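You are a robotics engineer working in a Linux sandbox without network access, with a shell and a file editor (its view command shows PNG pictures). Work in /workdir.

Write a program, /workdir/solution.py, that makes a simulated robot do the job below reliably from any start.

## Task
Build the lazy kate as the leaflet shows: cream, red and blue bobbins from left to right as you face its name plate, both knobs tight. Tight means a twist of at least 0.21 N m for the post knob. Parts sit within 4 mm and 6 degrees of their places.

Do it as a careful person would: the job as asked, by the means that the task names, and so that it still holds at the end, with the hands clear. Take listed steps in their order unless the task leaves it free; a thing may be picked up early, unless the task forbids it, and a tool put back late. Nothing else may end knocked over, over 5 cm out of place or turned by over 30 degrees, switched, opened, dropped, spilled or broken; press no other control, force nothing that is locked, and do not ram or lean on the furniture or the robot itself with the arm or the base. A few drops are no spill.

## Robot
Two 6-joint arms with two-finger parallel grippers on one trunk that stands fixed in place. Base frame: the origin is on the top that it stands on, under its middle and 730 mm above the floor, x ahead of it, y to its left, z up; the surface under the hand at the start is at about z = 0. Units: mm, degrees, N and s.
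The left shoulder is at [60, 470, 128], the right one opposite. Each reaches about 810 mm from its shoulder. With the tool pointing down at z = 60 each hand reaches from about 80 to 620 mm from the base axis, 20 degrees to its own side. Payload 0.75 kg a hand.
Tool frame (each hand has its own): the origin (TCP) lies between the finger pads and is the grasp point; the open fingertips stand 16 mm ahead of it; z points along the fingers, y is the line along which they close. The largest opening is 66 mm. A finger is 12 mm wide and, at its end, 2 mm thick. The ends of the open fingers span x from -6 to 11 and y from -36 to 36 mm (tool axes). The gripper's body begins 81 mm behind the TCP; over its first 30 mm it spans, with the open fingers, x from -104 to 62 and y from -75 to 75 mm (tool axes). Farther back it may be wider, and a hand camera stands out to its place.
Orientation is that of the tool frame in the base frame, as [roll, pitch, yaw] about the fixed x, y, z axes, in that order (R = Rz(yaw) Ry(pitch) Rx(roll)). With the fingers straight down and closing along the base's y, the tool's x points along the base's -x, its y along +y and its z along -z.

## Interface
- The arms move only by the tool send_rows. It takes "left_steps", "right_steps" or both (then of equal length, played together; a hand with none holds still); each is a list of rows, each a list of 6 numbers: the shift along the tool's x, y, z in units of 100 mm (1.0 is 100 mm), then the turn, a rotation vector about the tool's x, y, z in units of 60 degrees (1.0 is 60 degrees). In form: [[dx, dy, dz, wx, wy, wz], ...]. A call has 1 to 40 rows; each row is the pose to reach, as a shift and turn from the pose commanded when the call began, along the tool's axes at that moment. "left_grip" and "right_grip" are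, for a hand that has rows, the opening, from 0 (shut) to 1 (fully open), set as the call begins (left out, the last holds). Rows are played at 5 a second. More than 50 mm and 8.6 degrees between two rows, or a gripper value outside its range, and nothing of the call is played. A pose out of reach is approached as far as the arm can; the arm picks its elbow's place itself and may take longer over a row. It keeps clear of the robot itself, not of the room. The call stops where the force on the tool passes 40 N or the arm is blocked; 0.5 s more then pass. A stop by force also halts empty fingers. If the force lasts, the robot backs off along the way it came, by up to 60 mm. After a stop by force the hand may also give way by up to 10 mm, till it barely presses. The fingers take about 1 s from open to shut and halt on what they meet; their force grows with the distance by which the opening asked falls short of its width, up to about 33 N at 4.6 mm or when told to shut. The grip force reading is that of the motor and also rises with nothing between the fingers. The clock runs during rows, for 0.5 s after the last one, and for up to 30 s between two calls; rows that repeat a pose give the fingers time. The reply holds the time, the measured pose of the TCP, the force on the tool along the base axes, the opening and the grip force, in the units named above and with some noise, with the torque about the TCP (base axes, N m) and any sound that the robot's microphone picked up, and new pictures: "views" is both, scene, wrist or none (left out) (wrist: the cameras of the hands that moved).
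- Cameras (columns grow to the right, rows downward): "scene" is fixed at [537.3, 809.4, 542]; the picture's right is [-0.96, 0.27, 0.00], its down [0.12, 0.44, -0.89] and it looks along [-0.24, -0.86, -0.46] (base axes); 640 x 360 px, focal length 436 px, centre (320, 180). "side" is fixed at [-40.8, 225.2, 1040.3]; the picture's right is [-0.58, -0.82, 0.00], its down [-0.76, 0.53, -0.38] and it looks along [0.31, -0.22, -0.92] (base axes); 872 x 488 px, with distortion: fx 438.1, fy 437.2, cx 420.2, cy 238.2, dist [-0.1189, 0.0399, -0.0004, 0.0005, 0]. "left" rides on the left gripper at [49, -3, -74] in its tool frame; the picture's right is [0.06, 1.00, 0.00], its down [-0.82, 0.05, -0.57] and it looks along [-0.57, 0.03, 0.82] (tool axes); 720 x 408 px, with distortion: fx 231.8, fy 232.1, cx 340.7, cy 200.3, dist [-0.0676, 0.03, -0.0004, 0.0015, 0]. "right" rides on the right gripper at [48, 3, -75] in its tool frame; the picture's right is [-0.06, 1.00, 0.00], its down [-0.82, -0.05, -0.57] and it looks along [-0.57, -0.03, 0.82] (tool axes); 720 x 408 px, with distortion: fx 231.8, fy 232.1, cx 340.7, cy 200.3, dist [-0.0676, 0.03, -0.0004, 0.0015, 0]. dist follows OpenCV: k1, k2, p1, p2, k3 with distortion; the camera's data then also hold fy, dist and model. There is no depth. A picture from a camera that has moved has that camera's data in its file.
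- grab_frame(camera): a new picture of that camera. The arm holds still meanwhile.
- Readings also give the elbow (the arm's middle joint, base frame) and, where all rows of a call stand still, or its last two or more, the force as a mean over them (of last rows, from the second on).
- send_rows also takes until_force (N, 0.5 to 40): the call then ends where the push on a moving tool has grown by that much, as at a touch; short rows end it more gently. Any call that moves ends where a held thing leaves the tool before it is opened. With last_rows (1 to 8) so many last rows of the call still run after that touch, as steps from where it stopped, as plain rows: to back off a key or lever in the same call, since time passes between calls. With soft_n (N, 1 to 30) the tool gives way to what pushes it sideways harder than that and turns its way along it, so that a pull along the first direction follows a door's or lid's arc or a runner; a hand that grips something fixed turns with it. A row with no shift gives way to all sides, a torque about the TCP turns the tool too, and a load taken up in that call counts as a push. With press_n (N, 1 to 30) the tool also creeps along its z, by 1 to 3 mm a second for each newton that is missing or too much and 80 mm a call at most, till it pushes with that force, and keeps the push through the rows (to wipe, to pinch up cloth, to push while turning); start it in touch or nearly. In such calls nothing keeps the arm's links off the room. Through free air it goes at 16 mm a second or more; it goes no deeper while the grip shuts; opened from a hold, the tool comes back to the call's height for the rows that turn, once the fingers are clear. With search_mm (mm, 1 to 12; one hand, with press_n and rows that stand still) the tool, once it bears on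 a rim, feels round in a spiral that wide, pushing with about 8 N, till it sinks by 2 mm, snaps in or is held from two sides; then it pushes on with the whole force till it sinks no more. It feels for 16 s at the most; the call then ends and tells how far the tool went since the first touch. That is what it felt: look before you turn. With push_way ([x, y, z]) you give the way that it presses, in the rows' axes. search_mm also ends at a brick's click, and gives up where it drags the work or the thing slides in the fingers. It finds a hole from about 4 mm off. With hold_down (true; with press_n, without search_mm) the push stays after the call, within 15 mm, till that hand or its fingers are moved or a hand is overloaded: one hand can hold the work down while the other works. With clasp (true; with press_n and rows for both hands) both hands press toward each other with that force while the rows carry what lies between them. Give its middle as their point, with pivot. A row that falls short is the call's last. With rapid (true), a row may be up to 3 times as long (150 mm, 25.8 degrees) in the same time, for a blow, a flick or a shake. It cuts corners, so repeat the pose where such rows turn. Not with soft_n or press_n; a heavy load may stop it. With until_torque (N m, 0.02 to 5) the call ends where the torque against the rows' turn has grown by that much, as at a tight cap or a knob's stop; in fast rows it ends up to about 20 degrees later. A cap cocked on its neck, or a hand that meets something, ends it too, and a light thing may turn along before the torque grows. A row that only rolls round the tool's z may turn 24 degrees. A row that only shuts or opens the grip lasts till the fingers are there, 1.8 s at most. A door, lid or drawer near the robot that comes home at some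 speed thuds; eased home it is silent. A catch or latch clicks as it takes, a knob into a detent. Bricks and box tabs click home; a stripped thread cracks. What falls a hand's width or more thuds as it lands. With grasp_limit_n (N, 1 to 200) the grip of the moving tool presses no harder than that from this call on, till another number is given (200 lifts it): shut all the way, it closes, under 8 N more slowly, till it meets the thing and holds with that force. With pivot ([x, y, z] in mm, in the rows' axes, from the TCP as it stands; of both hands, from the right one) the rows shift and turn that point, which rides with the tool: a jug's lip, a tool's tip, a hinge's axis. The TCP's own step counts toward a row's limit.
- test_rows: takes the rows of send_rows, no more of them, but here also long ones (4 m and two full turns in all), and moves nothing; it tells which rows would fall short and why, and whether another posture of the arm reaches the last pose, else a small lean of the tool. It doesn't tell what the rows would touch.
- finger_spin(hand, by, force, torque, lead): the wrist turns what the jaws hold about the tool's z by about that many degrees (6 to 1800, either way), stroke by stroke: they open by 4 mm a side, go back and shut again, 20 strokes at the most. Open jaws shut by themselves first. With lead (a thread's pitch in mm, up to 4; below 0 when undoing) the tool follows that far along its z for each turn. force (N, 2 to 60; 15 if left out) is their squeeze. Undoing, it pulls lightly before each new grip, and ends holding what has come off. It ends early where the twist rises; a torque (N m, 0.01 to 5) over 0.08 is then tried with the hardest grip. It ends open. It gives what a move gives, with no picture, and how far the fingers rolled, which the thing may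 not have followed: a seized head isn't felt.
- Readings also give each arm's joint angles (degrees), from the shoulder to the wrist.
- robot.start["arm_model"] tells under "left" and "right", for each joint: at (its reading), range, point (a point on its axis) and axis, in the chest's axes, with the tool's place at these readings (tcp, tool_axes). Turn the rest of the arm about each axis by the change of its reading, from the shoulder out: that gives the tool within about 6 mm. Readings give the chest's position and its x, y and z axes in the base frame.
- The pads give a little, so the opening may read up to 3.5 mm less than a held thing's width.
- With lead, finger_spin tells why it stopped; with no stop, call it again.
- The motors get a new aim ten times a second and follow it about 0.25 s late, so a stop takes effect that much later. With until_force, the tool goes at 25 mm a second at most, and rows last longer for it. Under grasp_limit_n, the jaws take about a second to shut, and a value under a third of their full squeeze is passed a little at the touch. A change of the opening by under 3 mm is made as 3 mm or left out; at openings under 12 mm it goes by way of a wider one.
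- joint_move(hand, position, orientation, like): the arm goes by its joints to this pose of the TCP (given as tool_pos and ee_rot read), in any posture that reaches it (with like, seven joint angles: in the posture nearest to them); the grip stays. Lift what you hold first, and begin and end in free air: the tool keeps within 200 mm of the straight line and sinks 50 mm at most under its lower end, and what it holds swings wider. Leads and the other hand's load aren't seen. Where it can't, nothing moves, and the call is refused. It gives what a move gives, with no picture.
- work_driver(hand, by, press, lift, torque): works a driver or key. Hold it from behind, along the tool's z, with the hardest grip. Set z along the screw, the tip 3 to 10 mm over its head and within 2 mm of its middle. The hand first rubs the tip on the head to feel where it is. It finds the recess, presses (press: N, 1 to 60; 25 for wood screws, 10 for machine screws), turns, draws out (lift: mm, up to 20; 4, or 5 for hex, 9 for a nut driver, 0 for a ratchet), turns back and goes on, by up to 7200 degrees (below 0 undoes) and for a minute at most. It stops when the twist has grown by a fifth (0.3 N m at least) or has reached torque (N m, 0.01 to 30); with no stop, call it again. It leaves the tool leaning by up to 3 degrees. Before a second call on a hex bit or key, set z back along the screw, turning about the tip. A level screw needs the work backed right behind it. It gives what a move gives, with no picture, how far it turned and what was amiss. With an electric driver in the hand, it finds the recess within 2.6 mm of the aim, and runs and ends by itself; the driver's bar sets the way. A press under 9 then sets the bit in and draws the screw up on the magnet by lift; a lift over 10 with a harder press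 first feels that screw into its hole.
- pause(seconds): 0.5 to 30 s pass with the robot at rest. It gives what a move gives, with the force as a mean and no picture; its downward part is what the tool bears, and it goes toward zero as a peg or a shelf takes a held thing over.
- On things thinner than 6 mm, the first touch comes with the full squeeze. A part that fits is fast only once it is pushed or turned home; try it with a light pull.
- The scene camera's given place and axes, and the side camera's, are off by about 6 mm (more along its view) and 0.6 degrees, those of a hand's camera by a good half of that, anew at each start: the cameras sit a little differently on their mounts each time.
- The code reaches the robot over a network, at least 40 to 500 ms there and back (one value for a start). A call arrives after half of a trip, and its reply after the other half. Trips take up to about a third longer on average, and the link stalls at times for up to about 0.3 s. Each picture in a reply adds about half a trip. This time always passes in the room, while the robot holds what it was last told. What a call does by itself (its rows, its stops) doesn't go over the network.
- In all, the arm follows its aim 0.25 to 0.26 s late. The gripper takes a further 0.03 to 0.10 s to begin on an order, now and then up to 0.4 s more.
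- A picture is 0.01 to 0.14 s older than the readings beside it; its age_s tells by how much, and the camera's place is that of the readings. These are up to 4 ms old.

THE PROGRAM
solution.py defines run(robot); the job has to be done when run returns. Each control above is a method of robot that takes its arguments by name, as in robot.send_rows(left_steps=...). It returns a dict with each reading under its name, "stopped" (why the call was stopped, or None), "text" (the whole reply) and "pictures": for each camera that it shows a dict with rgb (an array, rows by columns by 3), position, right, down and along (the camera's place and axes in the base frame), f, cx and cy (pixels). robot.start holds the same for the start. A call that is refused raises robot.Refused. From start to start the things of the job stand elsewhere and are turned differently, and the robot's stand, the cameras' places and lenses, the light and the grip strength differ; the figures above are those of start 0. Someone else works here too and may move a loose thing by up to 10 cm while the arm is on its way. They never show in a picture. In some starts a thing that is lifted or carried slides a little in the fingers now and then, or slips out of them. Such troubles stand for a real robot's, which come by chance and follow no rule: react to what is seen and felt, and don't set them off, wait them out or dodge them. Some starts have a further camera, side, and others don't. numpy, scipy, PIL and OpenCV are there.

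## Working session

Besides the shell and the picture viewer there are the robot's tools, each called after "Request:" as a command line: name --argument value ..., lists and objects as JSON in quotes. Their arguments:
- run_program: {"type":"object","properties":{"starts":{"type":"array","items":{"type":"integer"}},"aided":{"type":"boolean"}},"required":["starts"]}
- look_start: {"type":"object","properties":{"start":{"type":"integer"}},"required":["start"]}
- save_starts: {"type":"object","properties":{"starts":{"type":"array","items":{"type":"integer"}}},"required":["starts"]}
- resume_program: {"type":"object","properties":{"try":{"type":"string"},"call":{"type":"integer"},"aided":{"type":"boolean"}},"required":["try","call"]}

Start 0 reads:
time: 0.0
left_tool_pos: [331.3, 120.7, 231.4]
left_ee_rot: [179.3, -0.5, 179.7]
left_ft_force: [0.1, 1.3, -0.9]
left_wrist_torque: [0.02, -0.01, -0.01]
left_opening: 65.9
left_finger_force: 0.1
left_joint angles: [52.2, 17.6, 0.0, 65.8, 0.0, 97.6, 51.8]
left_elbow: [150.0, 353.9, 396.0]
right_tool_pos: [291.3, -199.4, 280.1]
right_ee_rot: [-179.4, -0.5, -179.9]
right_ft_force: [-0.5, -0.3, -1.2]
right_wrist_torque: [-0.02, -0.03, -0.01]
right_opening: 65.9
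right_finger_force: 0.0
right_joint angles: [49.4, 0.8, 0.0, 79.1, 0.1, 100.9, 49.2]
right_elbow: [100.9, -421.8, 427.1]
chest position: [0.0, -0.1, 128.0]
chest axes: [[1.0, -0.0002, 0.0], [0.0002, 1.0, 0.0], [0.0, 0.0, 1.0]]
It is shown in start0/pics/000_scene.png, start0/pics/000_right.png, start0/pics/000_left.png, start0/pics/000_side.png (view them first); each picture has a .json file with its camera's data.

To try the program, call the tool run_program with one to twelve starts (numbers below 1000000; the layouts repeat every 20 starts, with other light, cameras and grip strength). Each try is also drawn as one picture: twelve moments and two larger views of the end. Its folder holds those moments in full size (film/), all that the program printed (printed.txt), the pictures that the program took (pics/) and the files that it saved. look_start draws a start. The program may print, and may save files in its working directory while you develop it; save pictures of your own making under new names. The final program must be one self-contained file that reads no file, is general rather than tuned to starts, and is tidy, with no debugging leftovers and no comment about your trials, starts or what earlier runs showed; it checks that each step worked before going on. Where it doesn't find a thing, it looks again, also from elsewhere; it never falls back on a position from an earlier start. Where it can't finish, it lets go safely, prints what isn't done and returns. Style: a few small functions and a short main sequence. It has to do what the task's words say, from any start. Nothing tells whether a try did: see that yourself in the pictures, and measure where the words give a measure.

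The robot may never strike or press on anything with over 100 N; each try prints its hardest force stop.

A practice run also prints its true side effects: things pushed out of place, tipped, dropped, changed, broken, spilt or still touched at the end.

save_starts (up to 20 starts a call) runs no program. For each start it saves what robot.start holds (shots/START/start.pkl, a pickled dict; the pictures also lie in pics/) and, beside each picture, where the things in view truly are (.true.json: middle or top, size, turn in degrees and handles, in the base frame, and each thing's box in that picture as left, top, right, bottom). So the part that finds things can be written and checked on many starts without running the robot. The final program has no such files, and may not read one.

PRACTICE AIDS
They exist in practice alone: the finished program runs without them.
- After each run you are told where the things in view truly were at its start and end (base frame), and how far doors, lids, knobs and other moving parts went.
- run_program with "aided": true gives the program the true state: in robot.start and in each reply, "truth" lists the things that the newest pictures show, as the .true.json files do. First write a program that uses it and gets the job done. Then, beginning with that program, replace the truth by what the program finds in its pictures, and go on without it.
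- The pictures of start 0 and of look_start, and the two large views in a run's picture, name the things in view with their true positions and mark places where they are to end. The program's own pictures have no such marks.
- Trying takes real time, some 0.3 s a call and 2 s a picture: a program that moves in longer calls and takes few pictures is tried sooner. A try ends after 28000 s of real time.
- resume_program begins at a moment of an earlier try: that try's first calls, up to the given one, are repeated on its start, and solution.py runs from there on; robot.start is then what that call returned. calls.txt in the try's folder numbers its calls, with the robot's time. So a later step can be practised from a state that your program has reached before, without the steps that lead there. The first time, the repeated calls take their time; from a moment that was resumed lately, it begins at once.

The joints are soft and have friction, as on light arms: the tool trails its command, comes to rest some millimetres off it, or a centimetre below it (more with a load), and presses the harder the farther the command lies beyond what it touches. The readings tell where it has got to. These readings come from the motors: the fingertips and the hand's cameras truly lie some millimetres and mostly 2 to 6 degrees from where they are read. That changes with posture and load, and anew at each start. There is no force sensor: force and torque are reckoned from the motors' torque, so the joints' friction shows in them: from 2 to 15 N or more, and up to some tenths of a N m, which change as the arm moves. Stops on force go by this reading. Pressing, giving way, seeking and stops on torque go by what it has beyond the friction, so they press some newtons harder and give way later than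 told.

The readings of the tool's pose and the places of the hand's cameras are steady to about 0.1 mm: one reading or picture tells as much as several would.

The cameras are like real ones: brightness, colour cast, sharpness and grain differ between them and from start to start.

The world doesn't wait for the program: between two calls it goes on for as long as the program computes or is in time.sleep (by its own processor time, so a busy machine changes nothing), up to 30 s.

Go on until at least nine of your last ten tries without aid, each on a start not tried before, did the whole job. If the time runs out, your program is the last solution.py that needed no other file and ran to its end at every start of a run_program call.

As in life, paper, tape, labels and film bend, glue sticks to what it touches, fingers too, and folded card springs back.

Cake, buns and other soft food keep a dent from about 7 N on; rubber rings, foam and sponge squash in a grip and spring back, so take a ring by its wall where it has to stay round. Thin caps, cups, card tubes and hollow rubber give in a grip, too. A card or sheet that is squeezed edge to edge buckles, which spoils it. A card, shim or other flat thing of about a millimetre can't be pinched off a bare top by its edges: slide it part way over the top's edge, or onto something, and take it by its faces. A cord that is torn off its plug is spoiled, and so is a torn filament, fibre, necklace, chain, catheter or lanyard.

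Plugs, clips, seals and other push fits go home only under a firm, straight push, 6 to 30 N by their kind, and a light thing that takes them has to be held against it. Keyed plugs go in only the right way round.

```bash
cd /workdir; ls -laR . | head -50; cat start0/pics/*.json; nproc; free -g; python3 -c "import cv2, scipy, numpy, sys; print(cv2.__version__, scipy.__version__, numpy.__version__, sys.version)"; pip list 2>/dev/null
```

```text
.:
total 16
drwxr-xr-x  4 agent agent 4096 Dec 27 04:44 .
drwxr-xr-x 22 root  root  4096 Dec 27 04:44 ..
drwxr-xr-x  2 agent agent 4096 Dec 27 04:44 pics
drwxr-xr-x  3 agent agent 4096 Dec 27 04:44 start0

./pics:
total 8
drwxr-xr-x 2 agent agent 4096 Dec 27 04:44 .
drwxr-xr-x 4 agent agent 4096 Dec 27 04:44 ..

./start0:
total 12
drwxr-xr-x 3 agent agent 4096 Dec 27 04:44 .
drwxr-xr-x 4 agent agent 4096 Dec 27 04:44 ..
drwxr-xr-x 2 agent agent 4096 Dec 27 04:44 pics

./start0/pics:
total 1728
drwxr-xr-x 2 agent agent   4096 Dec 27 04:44 .
drwxr-xr-x 3 agent agent   4096 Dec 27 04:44 ..
-rw-r--r-- 1 agent agent    271 Jan  1  1970 000_left.json
-rw-r--r-- 1 agent agent 434721 Jan  1  1970 000_left.png
-rw-r--r-- 1 agent agent    275 Jan  1  1970 000_right.json
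-rw-r--r-- 1 agent agent 345088 Jan  1  1970 000_right.png
-rw-r--r-- 1 agent agent    194 Jan  1  1970 000_scene.json
-rw-r--r-- 1 agent agent 354403 Jan  1  1970 000_scene.png
-rw-r--r-- 1 agent agent    274 Jan  1  1970 000_side.json
-rw-r--r-- 1 agent agent 600668 Jan  1  1970 000_side.png
{"position": [282.1, 116.7, 305.9], "right": [-0.0549, 0.9984, 0.0138], "down": [0.8226, 0.0374, 0.5674], "along": [0.566, 0.0425, -0.8233], "f": 231.8, "cx": 340.7, "cy": 200.3, "fy": 232.1, "dist": [-0.0676, 0.03, -0.0004, 0.0015, 0], "model": "radial", "age_s": 0.023}{"position": [244.0, -195.1, 355.4], "right": [0.0568, 0.9983, -0.0099], "down": [0.8228, -0.0412, 0.5668], "along": [0.5655, -0.0404, -0.8237], "f": 231.8, "cx": 340.7, "cy": 200.3, "fy": 232.1, "dist": [-0.0676, 0.03, -0.0004, 0.0015, 0], "model": "radial", "age_s": 0.033}{"position": [537.3, 809.4, 542.0], "right": [-0.964, 0.2659, 0.0], "down": [0.1214, 0.4403, -0.8896], "along": [-0.2365, -0.8576, -0.4567], "f": 435.6, "cx": 320.0, "cy": 180.0, "age_s": 0.093}{"position": [-40.8, 225.2, 1040.3], "right": [-0.5752, -0.818, 0.0], "down": [-0.7559, 0.5315, -0.3823], "along": [0.3127, -0.2199, -0.924], "f": 438.1, "cx": 420.2, "cy": 238.2, "fy": 437.2, "dist": [-0.1189, 0.0399, -0.0004, 0.0005, 0], "model": "radial", "age_s": 0.057}2
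               total        used        free      shared  buff/cache   available
Mem:               3           0           3           0           0           3
Swap:              0           0           0
4.12.0 1.16.1 2.3.5 3.13.15 (main, Aug  5 2026, 12:25:43) [GCC 15.3.0]
```

View /workdir/start0/pics/000_scene.png

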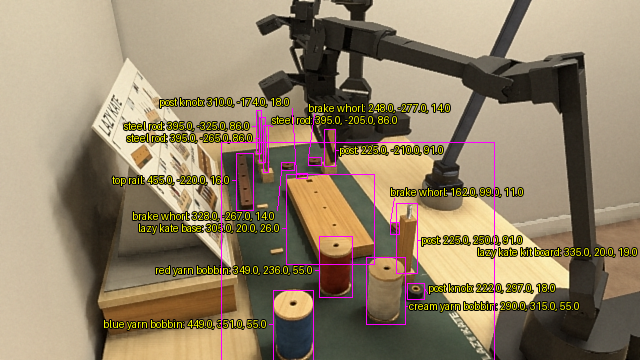

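View /workdir/start0/pics/000_right.png

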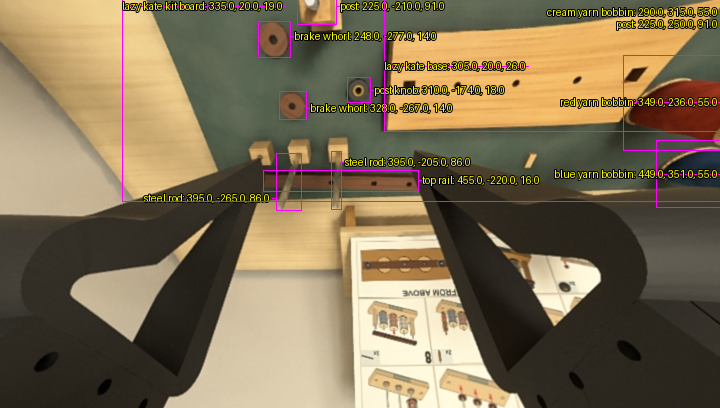

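View /workdir/start0/pics/000_left.png

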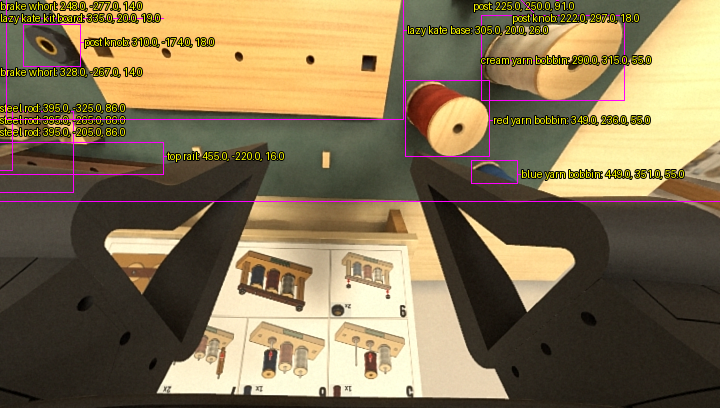

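View /workdir/start0/pics/000_side.png

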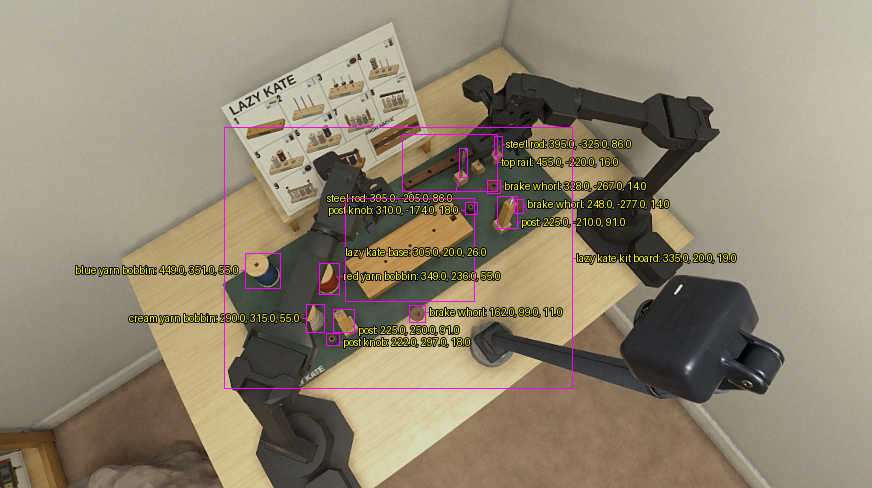

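Request:
save_starts --starts '[0,1,2,3,4,5,6,7,8,9,10,11,12,13,14,15,16,17,18,19]'

```text
shots/0: start.pkl, pics/000_scene.true.json, pics/000_right.true.json, pics/000_left.true.json, pics/000_side.true.json
shots/1: start.pkl, pics/000_scene.true.json, pics/000_right.true.json, pics/000_left.true.json, pics/000_side.true.json
shots/2: start.pkl, pics/000_scene.true.json, pics/000_right.true.json, pics/000_left.true.json, pics/000_side.true.json
shots/3: start.pkl, pics/000_scene.true.json, pics/000_right.true.json, pics/000_left.true.json, pics/000_side.true.json
shots/4: start.pkl, pics/000_scene.true.json, pics/000_right.true.json, pics/000_left.true.json, pics/000_side.true.json
shots/5: start.pkl, pics/000_scene.true.json, pics/000_right.true.json, pics/000_left.true.json, pics/000_side.true.json
shots/6: start.pkl, pics/000_scene.true.json, pics/000_right.true.json, pics/000_left.true.json, pics/000_side.true.json
shots/7: start.pkl, pics/000_scene.true.json, pics/000_right.true.json, pics/000_left.true.json, pics/000_side.true.json
shots/8: start.pkl, pics/000_scene.true.json, pics/000_right.true.json, pics/000_left.true.json, pics/000_side.true.json
shots/9: start.pkl, pics/000_scene.true.json, pics/000_right.true.json, pics/000_left.true.json, pics/000_side.true.json
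shots/10: start.pkl, pics/000_scene.true.json, pics/000_right.true.json, pics/000_left.true.json, pics/000_side.true.json
shots/11: start.pkl, pics/000_scene.true.json, pics/000_right.true.json, pics/000_left.true.json, pics/000_side.true.json
shots/12: start.pkl, pics/000_scene.true.json, pics/000_right.true.json, pics/000_left.true.json, pics/000_side.true.json
shots/13: start.pkl, pics/000_scene.true.json, pics/000_right.true.json, pics/000_left.true.json, pics/000_side.true.json
shots/14: start.pkl, pics/000_scene.true.json, pics/000_right.true.json, pics/000_left.true.json, pics/000_side.true.json
shots/15: start.pkl, pics/000_scene.true.json, pics/000_right.true.json, pics/000_left.true.json, pics/000_side.true.json
shots/16: start.pkl, pics/000_scene.true.json, pics/000_right.true.json, pics/000_left.true.json, pics/000_side.true.json
shots/17: start.pkl, pics/000_scene.true.json, pics/000_right.true.json, pics/000_left.true.json, pics/000_side.true.json
shots/18: start.pkl, pics/000_scene.true.json, pics/000_right.true.json, pics/000_left.true.json, pics/000_side.true.json
shots/19: start.pkl, pics/000_scene.true.json, pics/000_right.true.json, pics/000_left.true.json, pics/000_side.true.json
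```

```bash
cd /workdir; ls shots/0 shots/*/pics | head -60; python3 -c "
import pickle, json
s=pickle.load(open('shots/0/start.pkl','rb'))
for k,v in s.items():
    if k=='pictures':
        for c,p in v.items(): print(c,{a:(b if a!='rgb' else b.shape) for a,b in p.items()})
    else: print(k,':',v)
"; cat shots/0/pics/000_scene.true.json
```

```text
shots/0:
pics
start.pkl

shots/0/pics:
000_left.json
000_left.png
000_left.true.json
000_right.json
000_right.png
000_right.true.json
000_scene.json
000_scene.png
000_scene.true.json
000_side.json
000_side.png
000_side.true.json

shots/1/pics:
000_left.json
000_left.png
000_left.true.json
000_right.json
000_right.png
000_right.true.json
000_scene.json
000_scene.png
000_scene.true.json
000_side.json
000_side.png
000_side.true.json

shots/10/pics:
000_left.json
000_left.png
000_left.true.json
000_right.json
000_right.png
000_right.true.json
000_scene.json
000_scene.png
000_scene.true.json
000_side.json
000_side.png
000_side.true.json

shots/11/pics:
000_left.json
000_left.png
000_left.true.json
000_right.json
000_right.png
000_right.true.json
000_scene.json
000_scene.png
000_scene.true.json
000_side.json
000_side.png
000_side.true.json

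stopped : None
text : time: 0.0
left_tool_pos: [331.3, 120.7, 231.4]
left_ee_rot: [179.3, -0.5, 179.7]
left_ft_force: [0.1, 1.3, -0.9]
left_wrist_torque: [0.02, -0.01, -0.01]
left_opening: 65.9
left_finger_force: 0.1
left_joint angles: [52.2, 17.6, 0.0, 65.8, 0.0, 97.6, 51.8]
left_elbow: [150.0, 353.9, 396.0]
right_tool_pos: [291.3, -199.4, 280.1]
right_ee_rot: [-179.4, -0.5, -179.9]
right_ft_force: [-0.5, -0.3, -1.2]
right_wrist_torque: [-0.02, -0.03, -0.01]
right_opening: 65.9
right_finger_force: 0.0
right_joint angles: [49.4, 0.8, 0.0, 79.1, 0.1, 100.9, 49.2]
right_elbow: [100.9, -421.8, 427.1]
chest position: [0.0, -0.1, 128.0]
chest axes: [[1.0, -0.0002, 0.0], [0.0002, 1.0, 0.0], [0.0, 0.0, 1.0]]
time : 0.0
left_tool_pos : [331.3, 120.7, 231.4]
left_ee_rot : [179.3, -0.5, 179.7]
left_ft_force : [0.1, 1.3, -0.9]
left_wrist_torque : [0.02, -0.01, -0.01]
left_opening : 65.9
left_finger_force : 0.1
left_joint angles : [52.2, 17.6, 0.0, 65.8, 0.0, 97.6, 51.8]
left_elbow : [150.0, 353.9, 396.0]
right_tool_pos : [291.3, -199.4, 280.1]
right_ee_rot : [-179.4, -0.5, -179.9]
right_ft_force : [-0.5, -0.3, -1.2]
right_wrist_torque : [-0.02, -0.03, -0.01]
right_opening : 65.9
right_finger_force : 0.0
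right_joint angles : [49.4, 0.8, 0.0, 79.1, 0.1, 100.9, 49.2]
right_elbow : [100.9, -421.8, 427.1]
chest position : [0.0, -0.1, 128.0]
chest axes : [[1.0, -0.0002, 0.0], [0.0002, 1.0, 0.0], [0.0, 0.0, 1.0]]
scene {'position': array([537.3, 809.4, 542. ]), 'right': array([-0.964 ,  0.2659,  0.    ]), 'down': array([ 0.1214,  0.4403, -0.8896]), 'along': array([-0.2365, -0.8576, -0.4567]), 'f': 435.6, 'cx': 320.0, 'cy': 180.0, 'age_s': 0.093, 'rgb': (360, 640, 3)}
right {'position': array([ 244. , -195.1,  355.4]), 'right': array([ 0.0568,  0.9983, -0.0099]), 'down': array([ 0.8228, -0.0412,  0.5668]), 'along': array([ 0.5655, -0.0404, -0.8237]), 'f': 231.8, 'cx': 340.7, 'cy': 200.3, 'fy': 232.1, 'dist': array([-0.0676,  0.03  , -0.0004,  0.0015,  0.    ]), 'model': 'radial', 'age_s': 0.033, 'rgb': (408, 720, 3)}
left {'position': array([282.1, 116.7, 305.9]), 'right': array([-0.0549,  0.9984,  0.0138]), 'down': array([0.8226, 0.0374, 0.5674]), 'along': array([ 0.566 ,  0.0425, -0.8233]), 'f': 231.8, 'cx': 340.7, 'cy': 200.3, 'fy': 232.1, 'dist': array([-0.0676,  0.03  , -0.0004,  0.0015,  0.    ]), 'model': 'radial', 'age_s': 0.023, 'rgb': (408, 720, 3)}
side {'position': array([ -40.8,  225.2, 1040.3]), 'right': array([-0.5752, -0.818 ,  0.    ]), 'down': array([-0.7559,  0.5315, -0.3823]), 'along': array([ 0.3127, -0.2199, -0.924 ]), 'f': 438.1, 'cx': 420.2, 'cy': 238.2, 'fy': 437.2, 'dist': array([-0.1189,  0.0399, -0.0004,  0.0005,  0.    ]), 'model': 'radial', 'age_s': 0.057, 'rgb': (488, 872, 3)}
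arm_model : {'left': {'at': [52.19, 17.57, 0.0, 65.76, -0.02, 97.61, 51.84], 'range': [[-175.0, 175.0], [-104.0, 70.0], [0.0, 0.0], [2.0, 178.0], [-175.0, 175.0], [-105.0, 126.0], [-175.0, 175.0]], 'point': [[60.0, 470.0, -48.0], [60.0, 470.0, 0.0], [60.0, 470.0, 0.0], [150.3, 353.6, 268.1], [272.1, 196.7, 291.3], [333.0, 118.2, 302.9], [331.9, 119.6, 198.2]], 'axis': [[0.0, 0.0, -1.0], [0.7901, 0.613, 0.0], [0.0, 0.0, 0.0], [0.7901, 0.613, 0.0], [-0.6089, 0.7847, -0.1162], [0.79, 0.6131, 0.0003], [0.0098, -0.0131, 0.9999]], 'slides': [False, False, False, False, False, False, False], 'tcp': [331.1, 120.8, 103.2], 'tool_axes': [[-0.9999, 0.0052, 0.0091], [0.0053, 0.9999, 0.0131], [-0.009, 0.0131, -0.9999]]}, 'right': {'at': [49.43, 0.76, 0.0, 79.14, 0.09, 100.91, 49.24], 'range': [[-175.0, 175.0], [-104.0, 70.0], [0.0, 0.0], [2.0, 178.0], [-175.0, 175.0], [-105.0, 126.0], [-175.0, 175.0]], 'point': [[60.0, -470.0, -48.0], [60.0, -470.0, 0.0], [60.0, -470.0, 0.0], [101.3, -421.7, 299.2], [229.4, -272.2, 334.3], [293.4, -197.4, 351.8], [292.3, -198.4, 247.1]], 'axis': [[0.0, 0.0, 1.0], [-0.7596, 0.6504, 0.0], [0.0, 0.0, 0.0], [-0.7596, 0.6504, 0.0], [0.6403, 0.7478, 0.1754], [-0.7598, 0.6502, 0.0015], [-0.0103, -0.0098, -0.9999]], 'slides': [False, False, False, False, False, False, False], 'tcp': [291.4, -199.3, 152.1], 'tool_axes': [[-1.0, -0.0028, 0.0096], [-0.0029, 0.9999, -0.0097], [-0.0095, -0.0098, -0.9999]]}}
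{"time_s": 0.0, "things": [{"name": "steel rod", "centre": [395.0, -205.0, 86.0], "size": [8.0, 8.0, 154.0], "yaw": -90.0, "tilt": 0, "foot_top_z": [9.0, 163.0], "box": [263, 125, 268, 172]}, {"name": "brake whorl", "centre": [162.0, 99.0, 11.0], "size": [36.0, 34.0, 10.0], "yaw": -91.0, "tilt": 22, "foot_top_z": [0.0, 22.0], "box": [390, 222, 399, 234]}, {"name": "cream yarn bobbin", "centre": [290.0, 315.0, 55.0], "size": [55.0, 55.0, 92.0], "yaw": -90.0, "tilt": 0, "foot_top_z": [9.0, 101.0], "box": [366, 257, 405, 324]}, {"name": "steel rod", "centre": [395.0, -265.0, 86.0], "size": [8.0, 8.0, 154.0], "yaw": -90.0, "tilt": 0, "foot_top_z": [9.0, 163.0], "box": [259, 117, 265, 162]}, {"name": "brake whorl", "centre": [248.0, -277.0, 14.0], "size": [36.0, 34.0, 10.0], "yaw": 130.0, "tilt": 0, "foot_top_z": [9.0, 19.0], "box": [308, 157, 321, 165]}, {"name": "red yarn bobbin", "centre": [349.0, 236.0, 55.0], "size": [55.0, 55.0, 92.0], "yaw": -9.0, "tilt": 0, "foot_top_z": [9.0, 101.0], "box": [319, 236, 352, 297]}, {"name": "steel rod", "centre": [395.0, -325.0, 86.0], "size": [8.0, 8.0, 154.0], "yaw": -90.0, "tilt": 0, "foot_top_z": [9.0, 163.0], "box": [256, 110, 261, 153]}, {"name": "brake whorl", "centre": [328.0, -267.0, 14.0], "size": [36.0, 34.0, 10.0], "yaw": 55.0, "tilt": 0, "foot_top_z": [9.0, 19.0], "box": [281, 162, 294, 170]}, {"name": "blue yarn bobbin", "centre": [449.0, 351.0, 55.0], "size": [55.0, 55.0, 92.0], "yaw": 61.0, "tilt": 0, "foot_top_z": [9.0, 101.0], "box": [273, 290, 313, 360]}, {"name": "post", "centre": [225.0, 250.0, 91.0], "size": [22.0, 22.0, 159.0], "yaw": -90.0, "tilt": 0, "foot_top_z": [11.0, 170.0], "box": [396, 203, 417, 273]}, {"name": "post", "centre": [225.0, -210.0, 91.0], "size": [22.0, 22.0, 159.0], "yaw": -90.0, "tilt": 0,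 "foot_top_z": [11.0, 170.0], "box": [324, 129, 335, 166]}, {"name": "top rail", "centre": [455.0, -220.0, 16.0], "size": [300.0, 26.0, 14.0], "yaw": -94.0, "tilt": 0, "foot_top_z": [9.0, 23.0], "box": [236, 153, 253, 210]}, {"name": "post knob", "centre": [222.0, 297.0, 18.0], "size": [28.0, 28.0, 18.0], "yaw": -78.0, "tilt": 0, "foot_top_z": [9.0, 27.0], "box": [407, 283, 424, 299]}, {"name": "post knob", "centre": [310.0, -174.0, 18.0], "size": [28.0, 28.0, 18.0], "yaw": -113.0, "tilt": 0, "foot_top_z": [9.0, 27.0], "box": [296, 173, 307, 178]}, {"name": "lazy kate base", "centre": [305.0, 20.0, 26.0], "size": [310.0, 110.0, 33.0], "yaw": -90.0, "tilt": 0, "foot_top_z": [9.0, 42.0], "box": [286, 174, 374, 264]}, {"name": "lazy kate kit board", "centre": [335.0, 20.0, 19.0], "size": [880.0, 330.0, 37.0], "yaw": -90.0, "tilt": 0, "foot_top_z": [0.0, 37.0], "box": [221, 142, 494, 360]}]}
```

```bash
cd /workdir; cat > /tmp/lst.py <<'E'
import json,glob,pickle
for s in range(20):
    T={}
    for f in glob.glob(f'shots/{s}/pics/*.true.json'):
        for t in json.load(open(f))['things']:
            T[(t['name'],tuple(t['centre']))]=t
    st=pickle.load(open(f'shots/{s}/start.pkl','rb'))
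    print('==',s,list(st['pictures']), st['left_tool_pos'],st['right_tool_pos'], st['pictures']['scene']['position'], st['chest position'])
    print('   '+'; '.join(f"{k[0].replace('lazy kate ','').replace(' yarn bobbin','').replace('steel ','').replace('brake ','')} {[int(x) for x in t['centre']]} y{int(t['yaw'])}"+(f" t{t['tilt']}" if t['tilt'] else '') for k,t in sorted(T.items())))
E
python3 /tmp/lst.py
```

```text
== 0 ['scene', 'right', 'left', 'side'] [331.3, 120.7, 231.4] [291.3, -199.4, 280.1] [537.3 809.4 542. ] [0.0, -0.1, 128.0]
   blue [449, 351, 55] y61; whorl [162, 99, 11] y-91 t22; whorl [248, -277, 14] y130; whorl [328, -267, 14] y55; cream [290, 315, 55] y-90; base [305, 20, 26] y-90; kit board [335, 20, 19] y-90; post [225, -210, 91] y-90; post [225, 250, 91] y-90; post knob [222, 297, 18] y-78; post knob [310, -174, 18] y-113; red [349, 236, 55] y-9; rod [395, -325, 86] y-90; rod [395, -265, 86] y-90; rod [395, -205, 86] y-90; top rail [455, -220, 16] y-94
== 1 ['scene', 'right', 'left', 'side'] [271.8, 96.0, 281.7] [313.6, -160.9, 231.7] [-17.9 966.3 581.6] [0.1, 0.1, 127.9]
   blue [329, 529, 27] y-10 t90; whorl [254, -312, 14] y-101; whorl [400, -414, 14] y13; whorl [482, -298, 14] y84; cream [288, 343, 55] y101; base [305, 20, 26] y-90; kit board [335, 20, 19] y-90; post [225, -210, 91] y-90; post [225, 250, 91] y-90; post knob [159, -198, 13] y95 t90; post knob [196, 350, 18] y100; red [471, 298, 55] y79; rod [395, -325, 86] y-90; rod [395, -265, 86] y-90; rod [395, -205, 86] y-90; top rail [459, 96, 16] y84
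== 2 ['scene', 'right', 'left', 'side'] [327.9, 129.6, 231.4] [320.6, -147.3, 231.4] [ 13.2 916.4 329. ] [0.0, 0.2, 128.1]
   blue [440, 405, 55] y83; whorl [263, -372, 14] y65; whorl [422, -389, 14] y65; whorl [440, -261, 14] y174; cream [290, 315, 55] y-90; base [305, 20, 26] y-90; kit board [335, 20, 19] y-90; post [225, -210, 91] y-90; post [225, 250, 91] y-90; post knob [223, 398, 18] y-114; post knob [332, -332, 18] y165; red [385, 298, 55] y46; rod [395, -325, 86] y-90; rod [395, -265, 86] y-90; rod [395, -205, 86] y-90; top rail [430, 20, 22] y-90
== 3 ['scene', 'right', 'left', 'side'] [332.2, 117.6, 230.7] [325.5, -136.0, 266.1] [ 559.4 1134.2  657.3] [-0.2, 0.0, 127.9]
   blue [464, 391, 55] y-171; whorl [196, -60, 14] y63; whorl [276, -426, 12] y16 t24; whorl [468, -359, 14] y-42; cream [290, 315, 55] y-90; base [305, 20, 26] y-90; kit board [335, 20, 19] y-90; post [225, -210, 91] y-90; post [225, 250, 91] y-90; post knob [179, -235, 18] y39; post knob [245, 391, 18] y-98; red [457, 241, 55] y-86; rod [395, -325, 86] y-90; rod [395, -265, 86] y-90; rod [395, -205, 86] y-90; top rail [463, 29, 19] y-112 t2
== 4 ['scene', 'right', 'left', 'side'] [337.1, 103.0, 230.8] [320.5, -146.5, 231.6] [528.3 843.9 489.8] [0.1, -0.1, 127.9]
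   blue [416, 363, 55] y81; whorl [181, 34, 14] y-153; whorl [195, -272, 14] y-101; whorl [213, -112, 14] y-103; cream [290, 315, 55] y-90; base [305, 20, 26] y-90; kit board [335, 20, 19] y-90; post [225, -210, 91] y-90; post [225, 250, 91] y-90; post knob [157, -330, 13] y78 t90; post knob [201, 293, 18] y33; red [331, 226, 55] y-80; rod [395, -325, 86] y-90; rod [395, -265, 86] y-90; rod [395, -205, 86] y-90; top rail [491, 249, 16] y-89
== 5 ['scene', 'right', 'left', 'side'] [308.5, 170.9, 231.4] [338.5, -98.5, 230.9] [-118.3 1173.1  578.1] [0.1, -0.1, 127.9]
   blue [391, 383, 55] y61; whorl [103, -129, 5] y144; whorl [180, -224, 14] y110; whorl [191, -49, 14] y-45; cream [290, 365, 55] y-90; base [305, 70, 26] y-90; kit board [335, 70, 19] y-90; post [225, -160, 91] y-90; post [225, 300, 91] y-90; post knob [262, 424, 18] y0; post knob [299, -236, 18] y-19; red [366, 278, 55] y-116; rod [395, -275, 86] y-90; rod [395, -215, 86] y-90; rod [395, -155, 86] y-90; top rail [430, 70, 22] y-90
== 6 ['scene', 'right', 'left', 'side'] [327.9, 129.2, 230.5] [339.3, -96.9, 230.1] [  1.7 944.6 396.6] [0.0, 0.0, 128.1]
   blue [364, 486, 55] y0; whorl [166, 10, 12] y83 t27; whorl [319, -359, 14] y139; whorl [454, -275, 14] y-42; cream [328, 384, 55] y-174; base [305, 70, 26] y-90; kit board [335, 70, 19] y-90; post [225, -160, 91] y-90; post [225, 300, 91] y-90; post knob [196, 358, 18] y-143; post knob [346, -228, 18] y-88; red [445, 319, 55] y80; rod [395, -275, 86] y-90; rod [395, -215, 86] y-90; rod [395, -155, 86] y-90; top rail [506, -72, 14] y-90 t38
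== 7 ['scene', 'right', 'left', 'side'] [345.4, 69.0, 230.2] [320.3, -148.3, 231.8] [565.6 879.5 436.2] [-0.1, -0.1, 128.0]
   blue [395, 383, 55] y-49; whorl [158, -189, 10] y-76 t18; whorl [442, -266, 14] y-21; whorl [475, -383, 14] y29; cream [305, 347, 55] y-74; base [305, 20, 26] y-90; kit board [335, 20, 19] y-90; post [225, -210, 91] y-90; post [225, 250, 91] y-90; post knob [180, 309, 18] y28; post knob [300, -246, 18] y-21; red [390, 253, 55] y10; rod [395, -325, 86] y-90; rod [395, -265, 86] y-90; rod [395, -205, 86] y-90; top rail [489, 54, 16] y-95
== 8 ['scene', 'right', 'left', 'side'] [334.3, 111.3, 268.1] [308.9, -170.7, 232.3] [577.4 763.6 553.4] [-0.1, -0.1, 128.1]
   blue [425, 362, 55] y-132; whorl [175, -183, 14] y-59; whorl [312, -177, 14] y-58; whorl [399, -388, 14] y125; cream [320, 275, 55] y-18; base [305, 20, 26] y-90; kit board [335, 20, 19] y-90; post [225, -210, 91] y-90; post [225, 250, 91] y-90; post knob [202, 355, 18] y-54; post knob [321, -406, 18] y59; red [404, 240, 55] y-107; rod [395, -325, 86] y-90; rod [395, -265, 86] y-90; rod [395, -205, 86] y-90; top rail [409, 23, 20] y93 t12
== 9 ['scene', 'right', 'left', 'side'] [328.9, 126.6, 231.4] [310.0, -168.3, 231.5] [-293.7 1127.4  549.7] [0.1, 0.1, 127.9]
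   blue [383, 422, 55] y76; whorl [370, -423, 13] y15 t30; whorl [450, -375, 14] y66; whorl [450, -313, 14] y-95; cream [318, 265, 55] y68; base [305, 20, 26] y-90; kit board [335, 20, 19] y-90; post [225, -210, 91] y-90; post [225, 250, 91] y-90; post knob [221, -62, 18] y-3; post knob [261, 355, 18] y-27; red [450, 223, 55] y131; rod [395, -325, 86] y-90; rod [395, -265, 86] y-90; rod [395, -205, 86] y-90; top rail [464, -9, 19] y-99 t15
== 10 ['scene', 'right', 'left', 'side'] [339.5, 95.0, 256.4] [361.8, -206.1, 231.7] [490.1 854.2 345.8] [0.2, -0.0, 128.0]
   blue [472, 344, 55] y-116; whorl [270, -349, 14] y-136; whorl [458, -243, 14] y-105; whorl [489, -43, 14] y-37; cream [290, 315, 55] y-90; base [305, 20, 26] y-90; kit board [335, 20, 19] y-90; post [225, -210, 91] y-90; post [225, 250, 91] y-90; post knob [187, -278, 18] y-54; post knob [205, 402, 18] y85; red [385, 257, 55] y144; rod [395, -325, 86] y-90; rod [395, -265, 86] y-90; rod [395, -205, 86] y-90; top rail [430, 20, 22] y-90
== 11 ['scene', 'right', 'left', 'side'] [317.8, 153.9, 231.7] [339.8, -95.3, 230.8] [ 359.3  242.2 1106.5] [0.0, -0.0, 128.0]
   blue [373, 472, 55] y-91; whorl [175, -178, 14] y-25; whorl [326, -378, 11] y2 t22; whorl [430, -194, 14] y95; cream [310, 327, 55] y-15; base [305, 70, 26] y-90; kit board [335, 70, 19] y-90; post [225, -160, 91] y-90; post [225, 300, 91] y-90; post knob [263, -294, 18] y64; post knob [282, 490, 18] y114; red [397, 299, 55] y61; rod [395, -275, 86] y-90; rod [395, -215, 86] y-90; rod [395, -155, 86] y-90; top rail [438, 99, 22] y-89
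== 12 ['scene', 'right', 'left', 'side'] [286.2, 37.4, 259.3] [385.7, -412.1, 275.3] [234.7 811.  365.9] [0.1, 0.1, 127.9]
   blue [348, 306, 55] y95; whorl [271, -524, 13] y-145 t28; whorl [344, -325, 14] y41; whorl [396, -260, 14] y-71; cream [231, 269, 55] y-19; base [305, -80, 26] y-90; kit board [335, -80, 19] y-90; post [225, -310, 91] y-90; post [225, 150, 91] y-90; post knob [157, 325, 11] y4 t40; post knob [249, -353, 18] y-157; red [419, 198, 55] y-148; rod [395, -425, 86] y-90; rod [395, -365, 86] y-90; rod [395, -305, 86] y-90; top rail [467, -222, 16] y82
== 13 ['scene', 'right', 'left', 'side'] [324.8, 137.9, 231.4] [321.4, -145.5, 231.9] [  7.2 943.5 381.2] [0.1, -0.1, 128.1]
   blue [457, 334, 55] y-73; whorl [182, -19, 14] y167; whorl [490, -67, 14] y111; whorl [493, -330, 14] y24; cream [327, 305, 55] y-157; base [305, 20, 26] y-90; kit board [335, 20, 19] y-90; post [225, -210, 91] y-90; post [225, 250, 91] y-90; post knob [134, -107, 9] y88 t180; post knob [282, 418, 18] y160; red [414, 214, 55] y179; rod [395, -325, 86] y-90; rod [395, -265, 86] y-90; rod [395, -205, 86] y-90; top rail [416, -13, 20] y98 t2
== 14 ['scene', 'right', 'left', 'side'] [337.9, 100.1, 230.9] [321.4, -145.6, 231.4] [108.7 936.7 370.4] [-0.0, 0.0, 127.9]
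   blue [404, 426, 55] y-54; whorl [200, -77, 14] y-136; whorl [341, -276, 14] y77; whorl [491, -51, 14] y-84; cream [290, 315, 55] y-90; base [305, 20, 26] y-90; kit board [335, 20, 19] y-90; post [225, -210, 91] y-90; post [225, 250, 91] y-90; post knob [160, -307, 11] y-1 t21; post knob [261, 384, 18] y43; red [405, 232, 55] y-141; rod [395, -325, 86] y-90; rod [395, -265, 86] y-90; rod [395, -205, 86] y-90; top rail [419, 7, 22] y-100 t10
== 15 ['scene', 'right', 'left', 'side'] [339.3, 95.5, 259.7] [314.3, -160.9, 285.0] [124.9 864.6 458.3] [-0.1, -0.0, 128.0]
   blue [438, 398, 55] y89; whorl [200, 54, 14] y138; whorl [270, -333, 14] y-143; whorl [324, -433, 10] y-80 t17; cream [332, 280, 55] y123; base [305, 20, 26] y-90; kit board [335, 20, 19] y-90; post [225, -210, 91] y-90; post [225, 250, 91] y-90; post knob [222, 376, 18] y-138; post knob [373, -369, 18] y90; red [444, 255, 55] y-166; rod [395, -325, 86] y-90; rod [395, -265, 86] y-90; rod [395, -205, 86] y-90; top rail [428, -36, 22] y-96
== 16 ['scene', 'right', 'left', 'side'] [310.1, 169.2, 280.1] [324.2, -138.8, 231.2] [217.7 997.1 364.9] [0.2, -0.0, 128.1]
   blue [384, 500, 55] y-164; whorl [216, 132, 14] y-10; whorl [329, -386, 10] y77 t16; whorl [488, -177, 14] y57; cream [259, 392, 55] y-118; base [305, 70, 26] y-90; kit board [335, 70, 19] y-90; post [225, -160, 91] y-90; post [225, 300, 91] y-90; post knob [171, 351, 18] y100; post knob [248, -281, 18] y87; red [395, 310, 55] y-19; rod [395, -275, 86] y-90; rod [395, -215, 86] y-90; rod [395, -155, 86] y-90; top rail [430, 70, 22] y-90
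== 17 ['scene', 'right', 'left', 'side'] [342.8, 80.5, 231.1] [361.4, -256.1, 232.3] [339.7 879.6 458.9] [-0.1, 0.1, 128.0]
   blue [421, 349, 55] y164; whorl [209, -119, 14] y-3; whorl [450, -260, 14] y-131; whorl [454, -345, 14] y-9; cream [230, 316, 55] y116; base [305, 20, 26] y-90; kit board [335, 20, 19] y-90; post [225, -210, 91] y-90; post [225, 250, 91] y-90; post knob [152, 299, 9] y145; post knob [343, -284, 18] y-115; red [403, 235, 55] y-15; rod [395, -325, 86] y-90; rod [395, -265, 86] y-90; rod [395, -205, 86] y-90; top rail [486, 115, 16] y89
== 18 ['scene', 'right', 'left', 'side'] [324.7, 136.7, 256.5] [320.8, -146.2, 231.9] [ 255.3 1261.9  417.3] [0.0, -0.0, 128.0]
   blue [401, 400, 55] y-32; whorl [164, 19, 12] y5 t24; whorl [362, -426, 12] y-3 t25; whorl [466, -216, 14] y-141; cream [257, 363, 55] y-140; base [305, 20, 26] y-90; kit board [335, 20, 19] y-90; post [225, -210, 91] y-90; post [225, 250, 91] y-90; post knob [155, 344, 9] y-85; post knob [197, -85, 18] y-32; red [439, 293, 55] y81; rod [395, -325, 86] y-90; rod [395, -265, 86] y-90; rod [395, -205, 86] y-90; top rail [430, 20, 22] y-90
== 19 ['scene', 'right', 'left', 'side'] [343.1, 81.2, 230.7] [298.0, -190.6, 294.3] [-119.9 1201.5  381.8] [-0.0, 0.1, 127.9]
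   blue [448, 401, 55] y165; whorl [198, -61, 14] y-109; whorl [467, -266, 14] y-178; whorl [471, -188, 14] y-175; cream [280, 343, 55] y-74; base [305, 20, 26] y-90; kit board [335, 20, 19] y-90; post [225, -210, 91] y-90; post [225, 250, 91] y-90; post knob [193, 293, 18] y49; post knob [227, -356, 18] y-35; red [362, 233, 55] y-164; rod [395, -325, 86] y-90; rod [395, -265, 86] y-90; rod [395, -205, 86] y-90; top rail [439, 95, 22] y-85 t2
```

```bash
cd /workdir; python3 -c "
import cv2,numpy as np,pickle
ims=[]
for s in range(20):
    st=pickle.load(open(f'shots/{s}/start.pkl','rb'))
    ims.append(st['pictures']['scene']['rgb'][:,:,::-1])
print([i.shape for i in ims])
ims=[cv2.resize(i,(480,270),interpolation=cv2.INTER_AREA) for i in ims]
cv2.imwrite('/tmp/a.png',np.vstack([np.hstack(ims[i:i+4]) for i in range(0,20,4)]))
"
```

```text
[(360, 640, 3), (360, 640, 3), (360, 640, 3), (360, 640, 3), (360, 640, 3), (360, 640, 3), (360, 640, 3), (360, 640, 3), (360, 640, 3), (360, 640, 3), (360, 640, 3), (360, 640, 3), (360, 640, 3), (360, 640, 3), (360, 640, 3), (360, 640, 3), (360, 640, 3), (360, 640, 3), (360, 640, 3), (360, 640, 3)]
```

View /tmp/a.png

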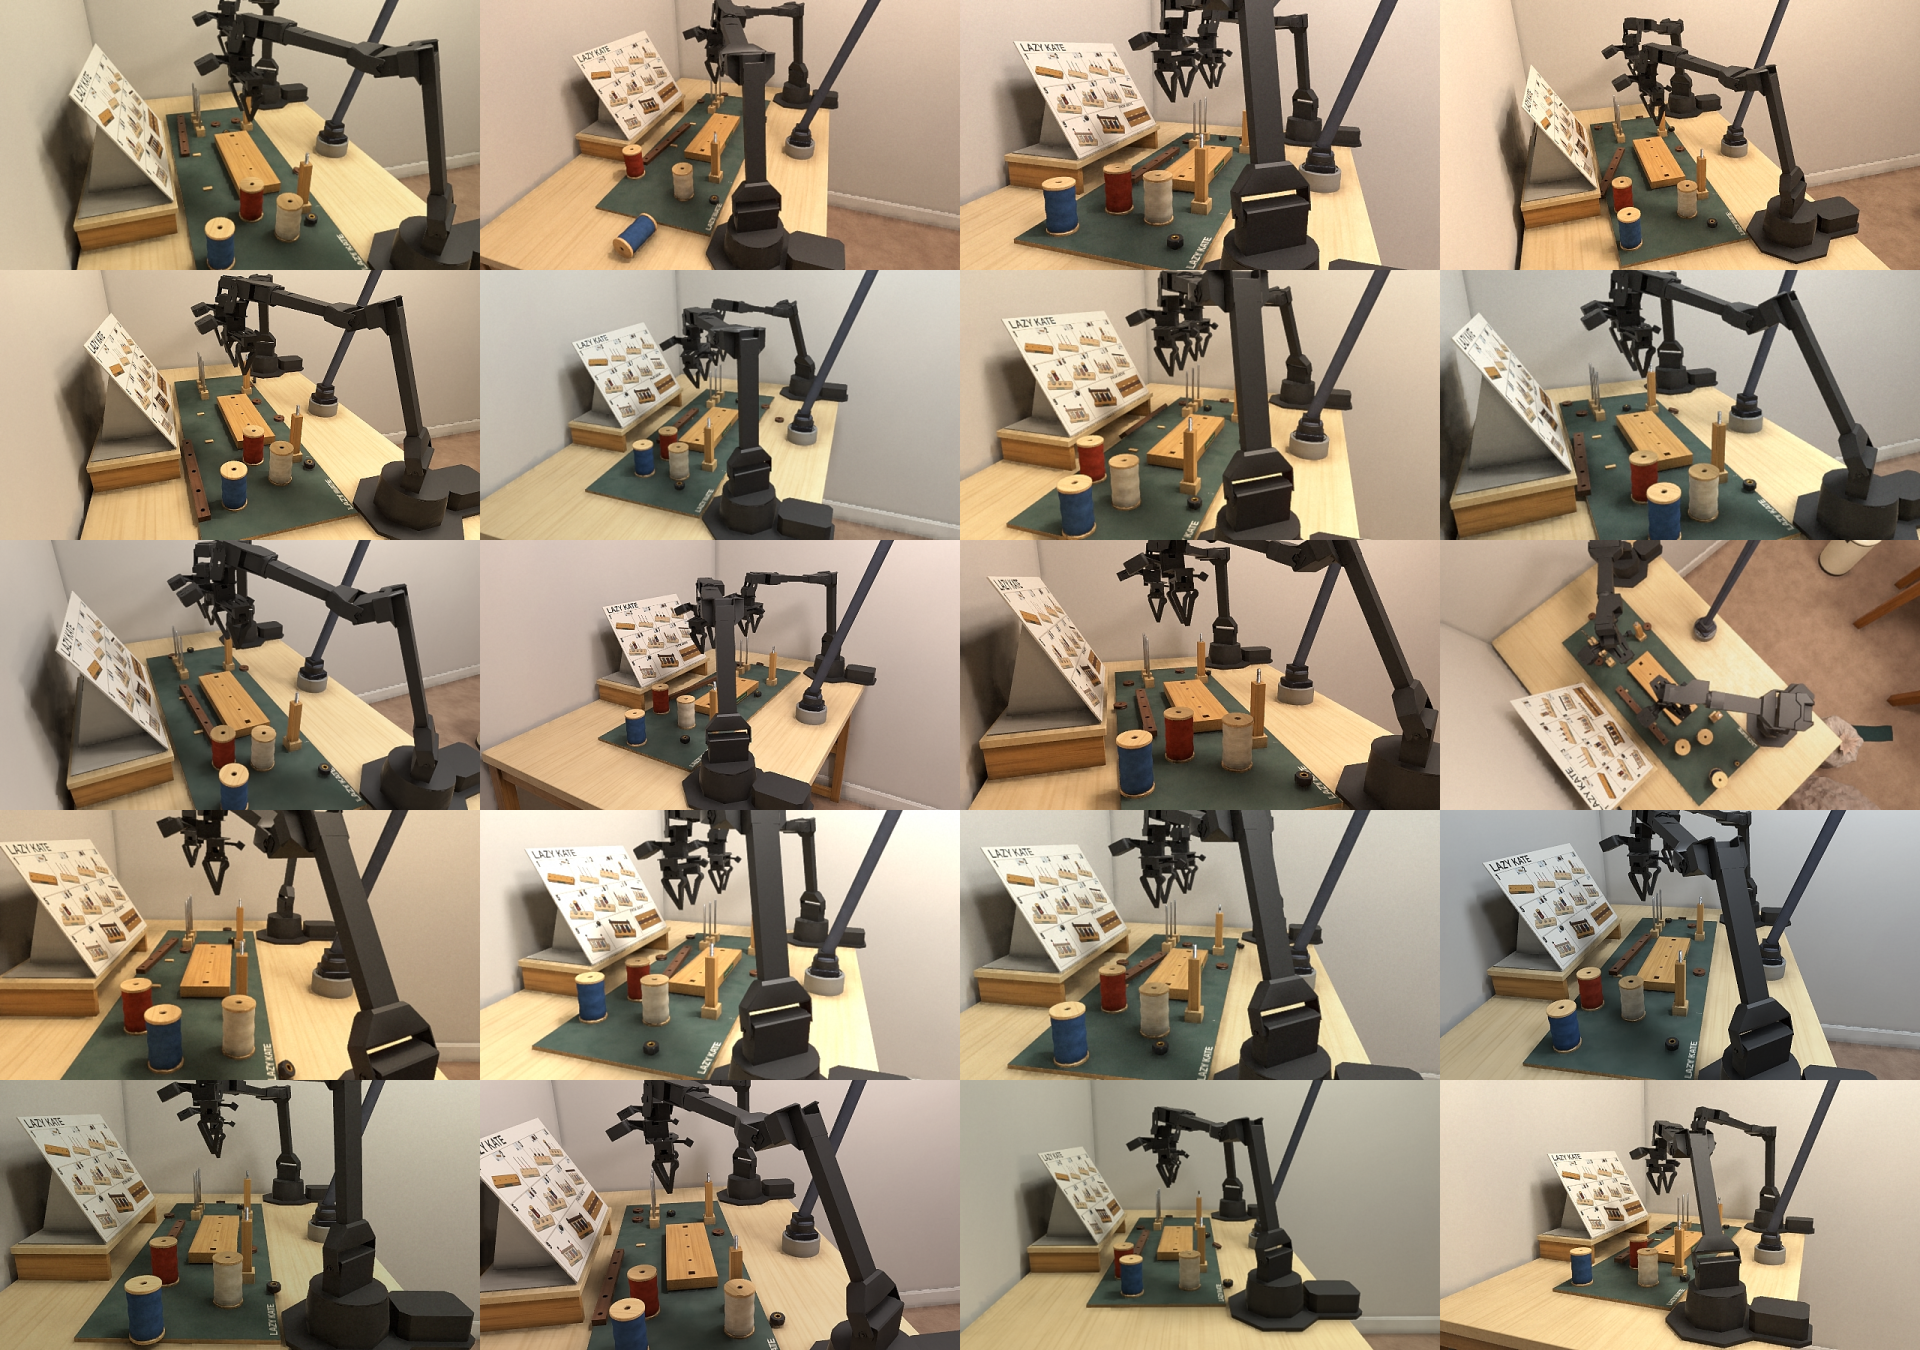

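```bash
mkdir -p /workdir/dev; cd /workdir; cat > solution.py <<'E'
import numpy as np, pickle
from scipy.spatial.transform import Rotation as Rot

def rpy(a): return Rot.from_euler('xyz', a, degrees=True).as_matrix()
DOWN = np.diag([-1., 1, -1])
def ori(yaw=0, pitch=0, roll=0):
    return Rot.from_euler('z', yaw, degrees=True).as_matrix() @ Rot.from_euler('y', -pitch, degrees=True).as_matrix() @ Rot.from_euler('x', roll, degrees=True).as_matrix() @ DOWN

class Arm:
    def __init__(s, robot, name):
        s.robot, s.n = robot, name
        s.p = np.array(robot.start[name + '_tool_pos'], float); s.R = rpy(robot.start[name + '_ee_rot'])
    def go(s, p, R, step=30, **kw):
        p = np.array(p, float)
        d = s.R.T @ (p - s.p); w = Rot.from_matrix(s.R.T @ R).as_rotvec(degrees=True)
        n = int(max(1, np.ceil(np.linalg.norm(d) / step), np.ceil(np.linalg.norm(w) / 7)))
        rows = [list(np.r_[d * k / n / 100, w * k / n / 60]) for k in range(1, n + 1)]
        rows += [rows[-1]] * 2
        r = s.robot.send_rows(**{s.n + '_steps': rows}, **kw)
        s.p, s.R = p, R
        print(s.n, 'cmd', p, 'got', r[s.n + '_tool_pos'], Rot.from_matrix(rpy(r[s.n + '_ee_rot']) @ R.T).as_rotvec(degrees=True).round(2), r[s.n + '_ft_force'], r['stopped'])
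        return r

def run(robot):
    L, R = Arm(robot, 'left'), Arm(robot, 'right')
    R.go([250, -300, 300], ori())
    r = L.go([400, 60, 260], ori(0, 25), views='wrist')
    print(r['text']); print({k: v for k, v in r.items() if k not in ('text', 'pictures')})
    L.go([500, 110, 300], ori(0, 20), views='wrist')
    L.go([500, -20, 300], ori(0, 20), views='wrist')
    L.go([450, 110, 220], ori(0, 20), views='wrist')
    L.go([450, -20, 220], ori(0, 20), views='wrist')
    L.go([300, 20, 250], ori(0, -25), views='wrist')
    L.go([300, 20, 120], ori(0, -25), views='wrist')
    L.go([200, 20, 80], ori(0, 0), views='wrist')
    L.go([300, 100, 280], ori(0, 0))
    L.go([300, 300, 280], ori(0, -25), views='wrist')
    R.go([300, -260, 260], ori(0, -25), views='wrist')
E
```

```text
(no output)
```

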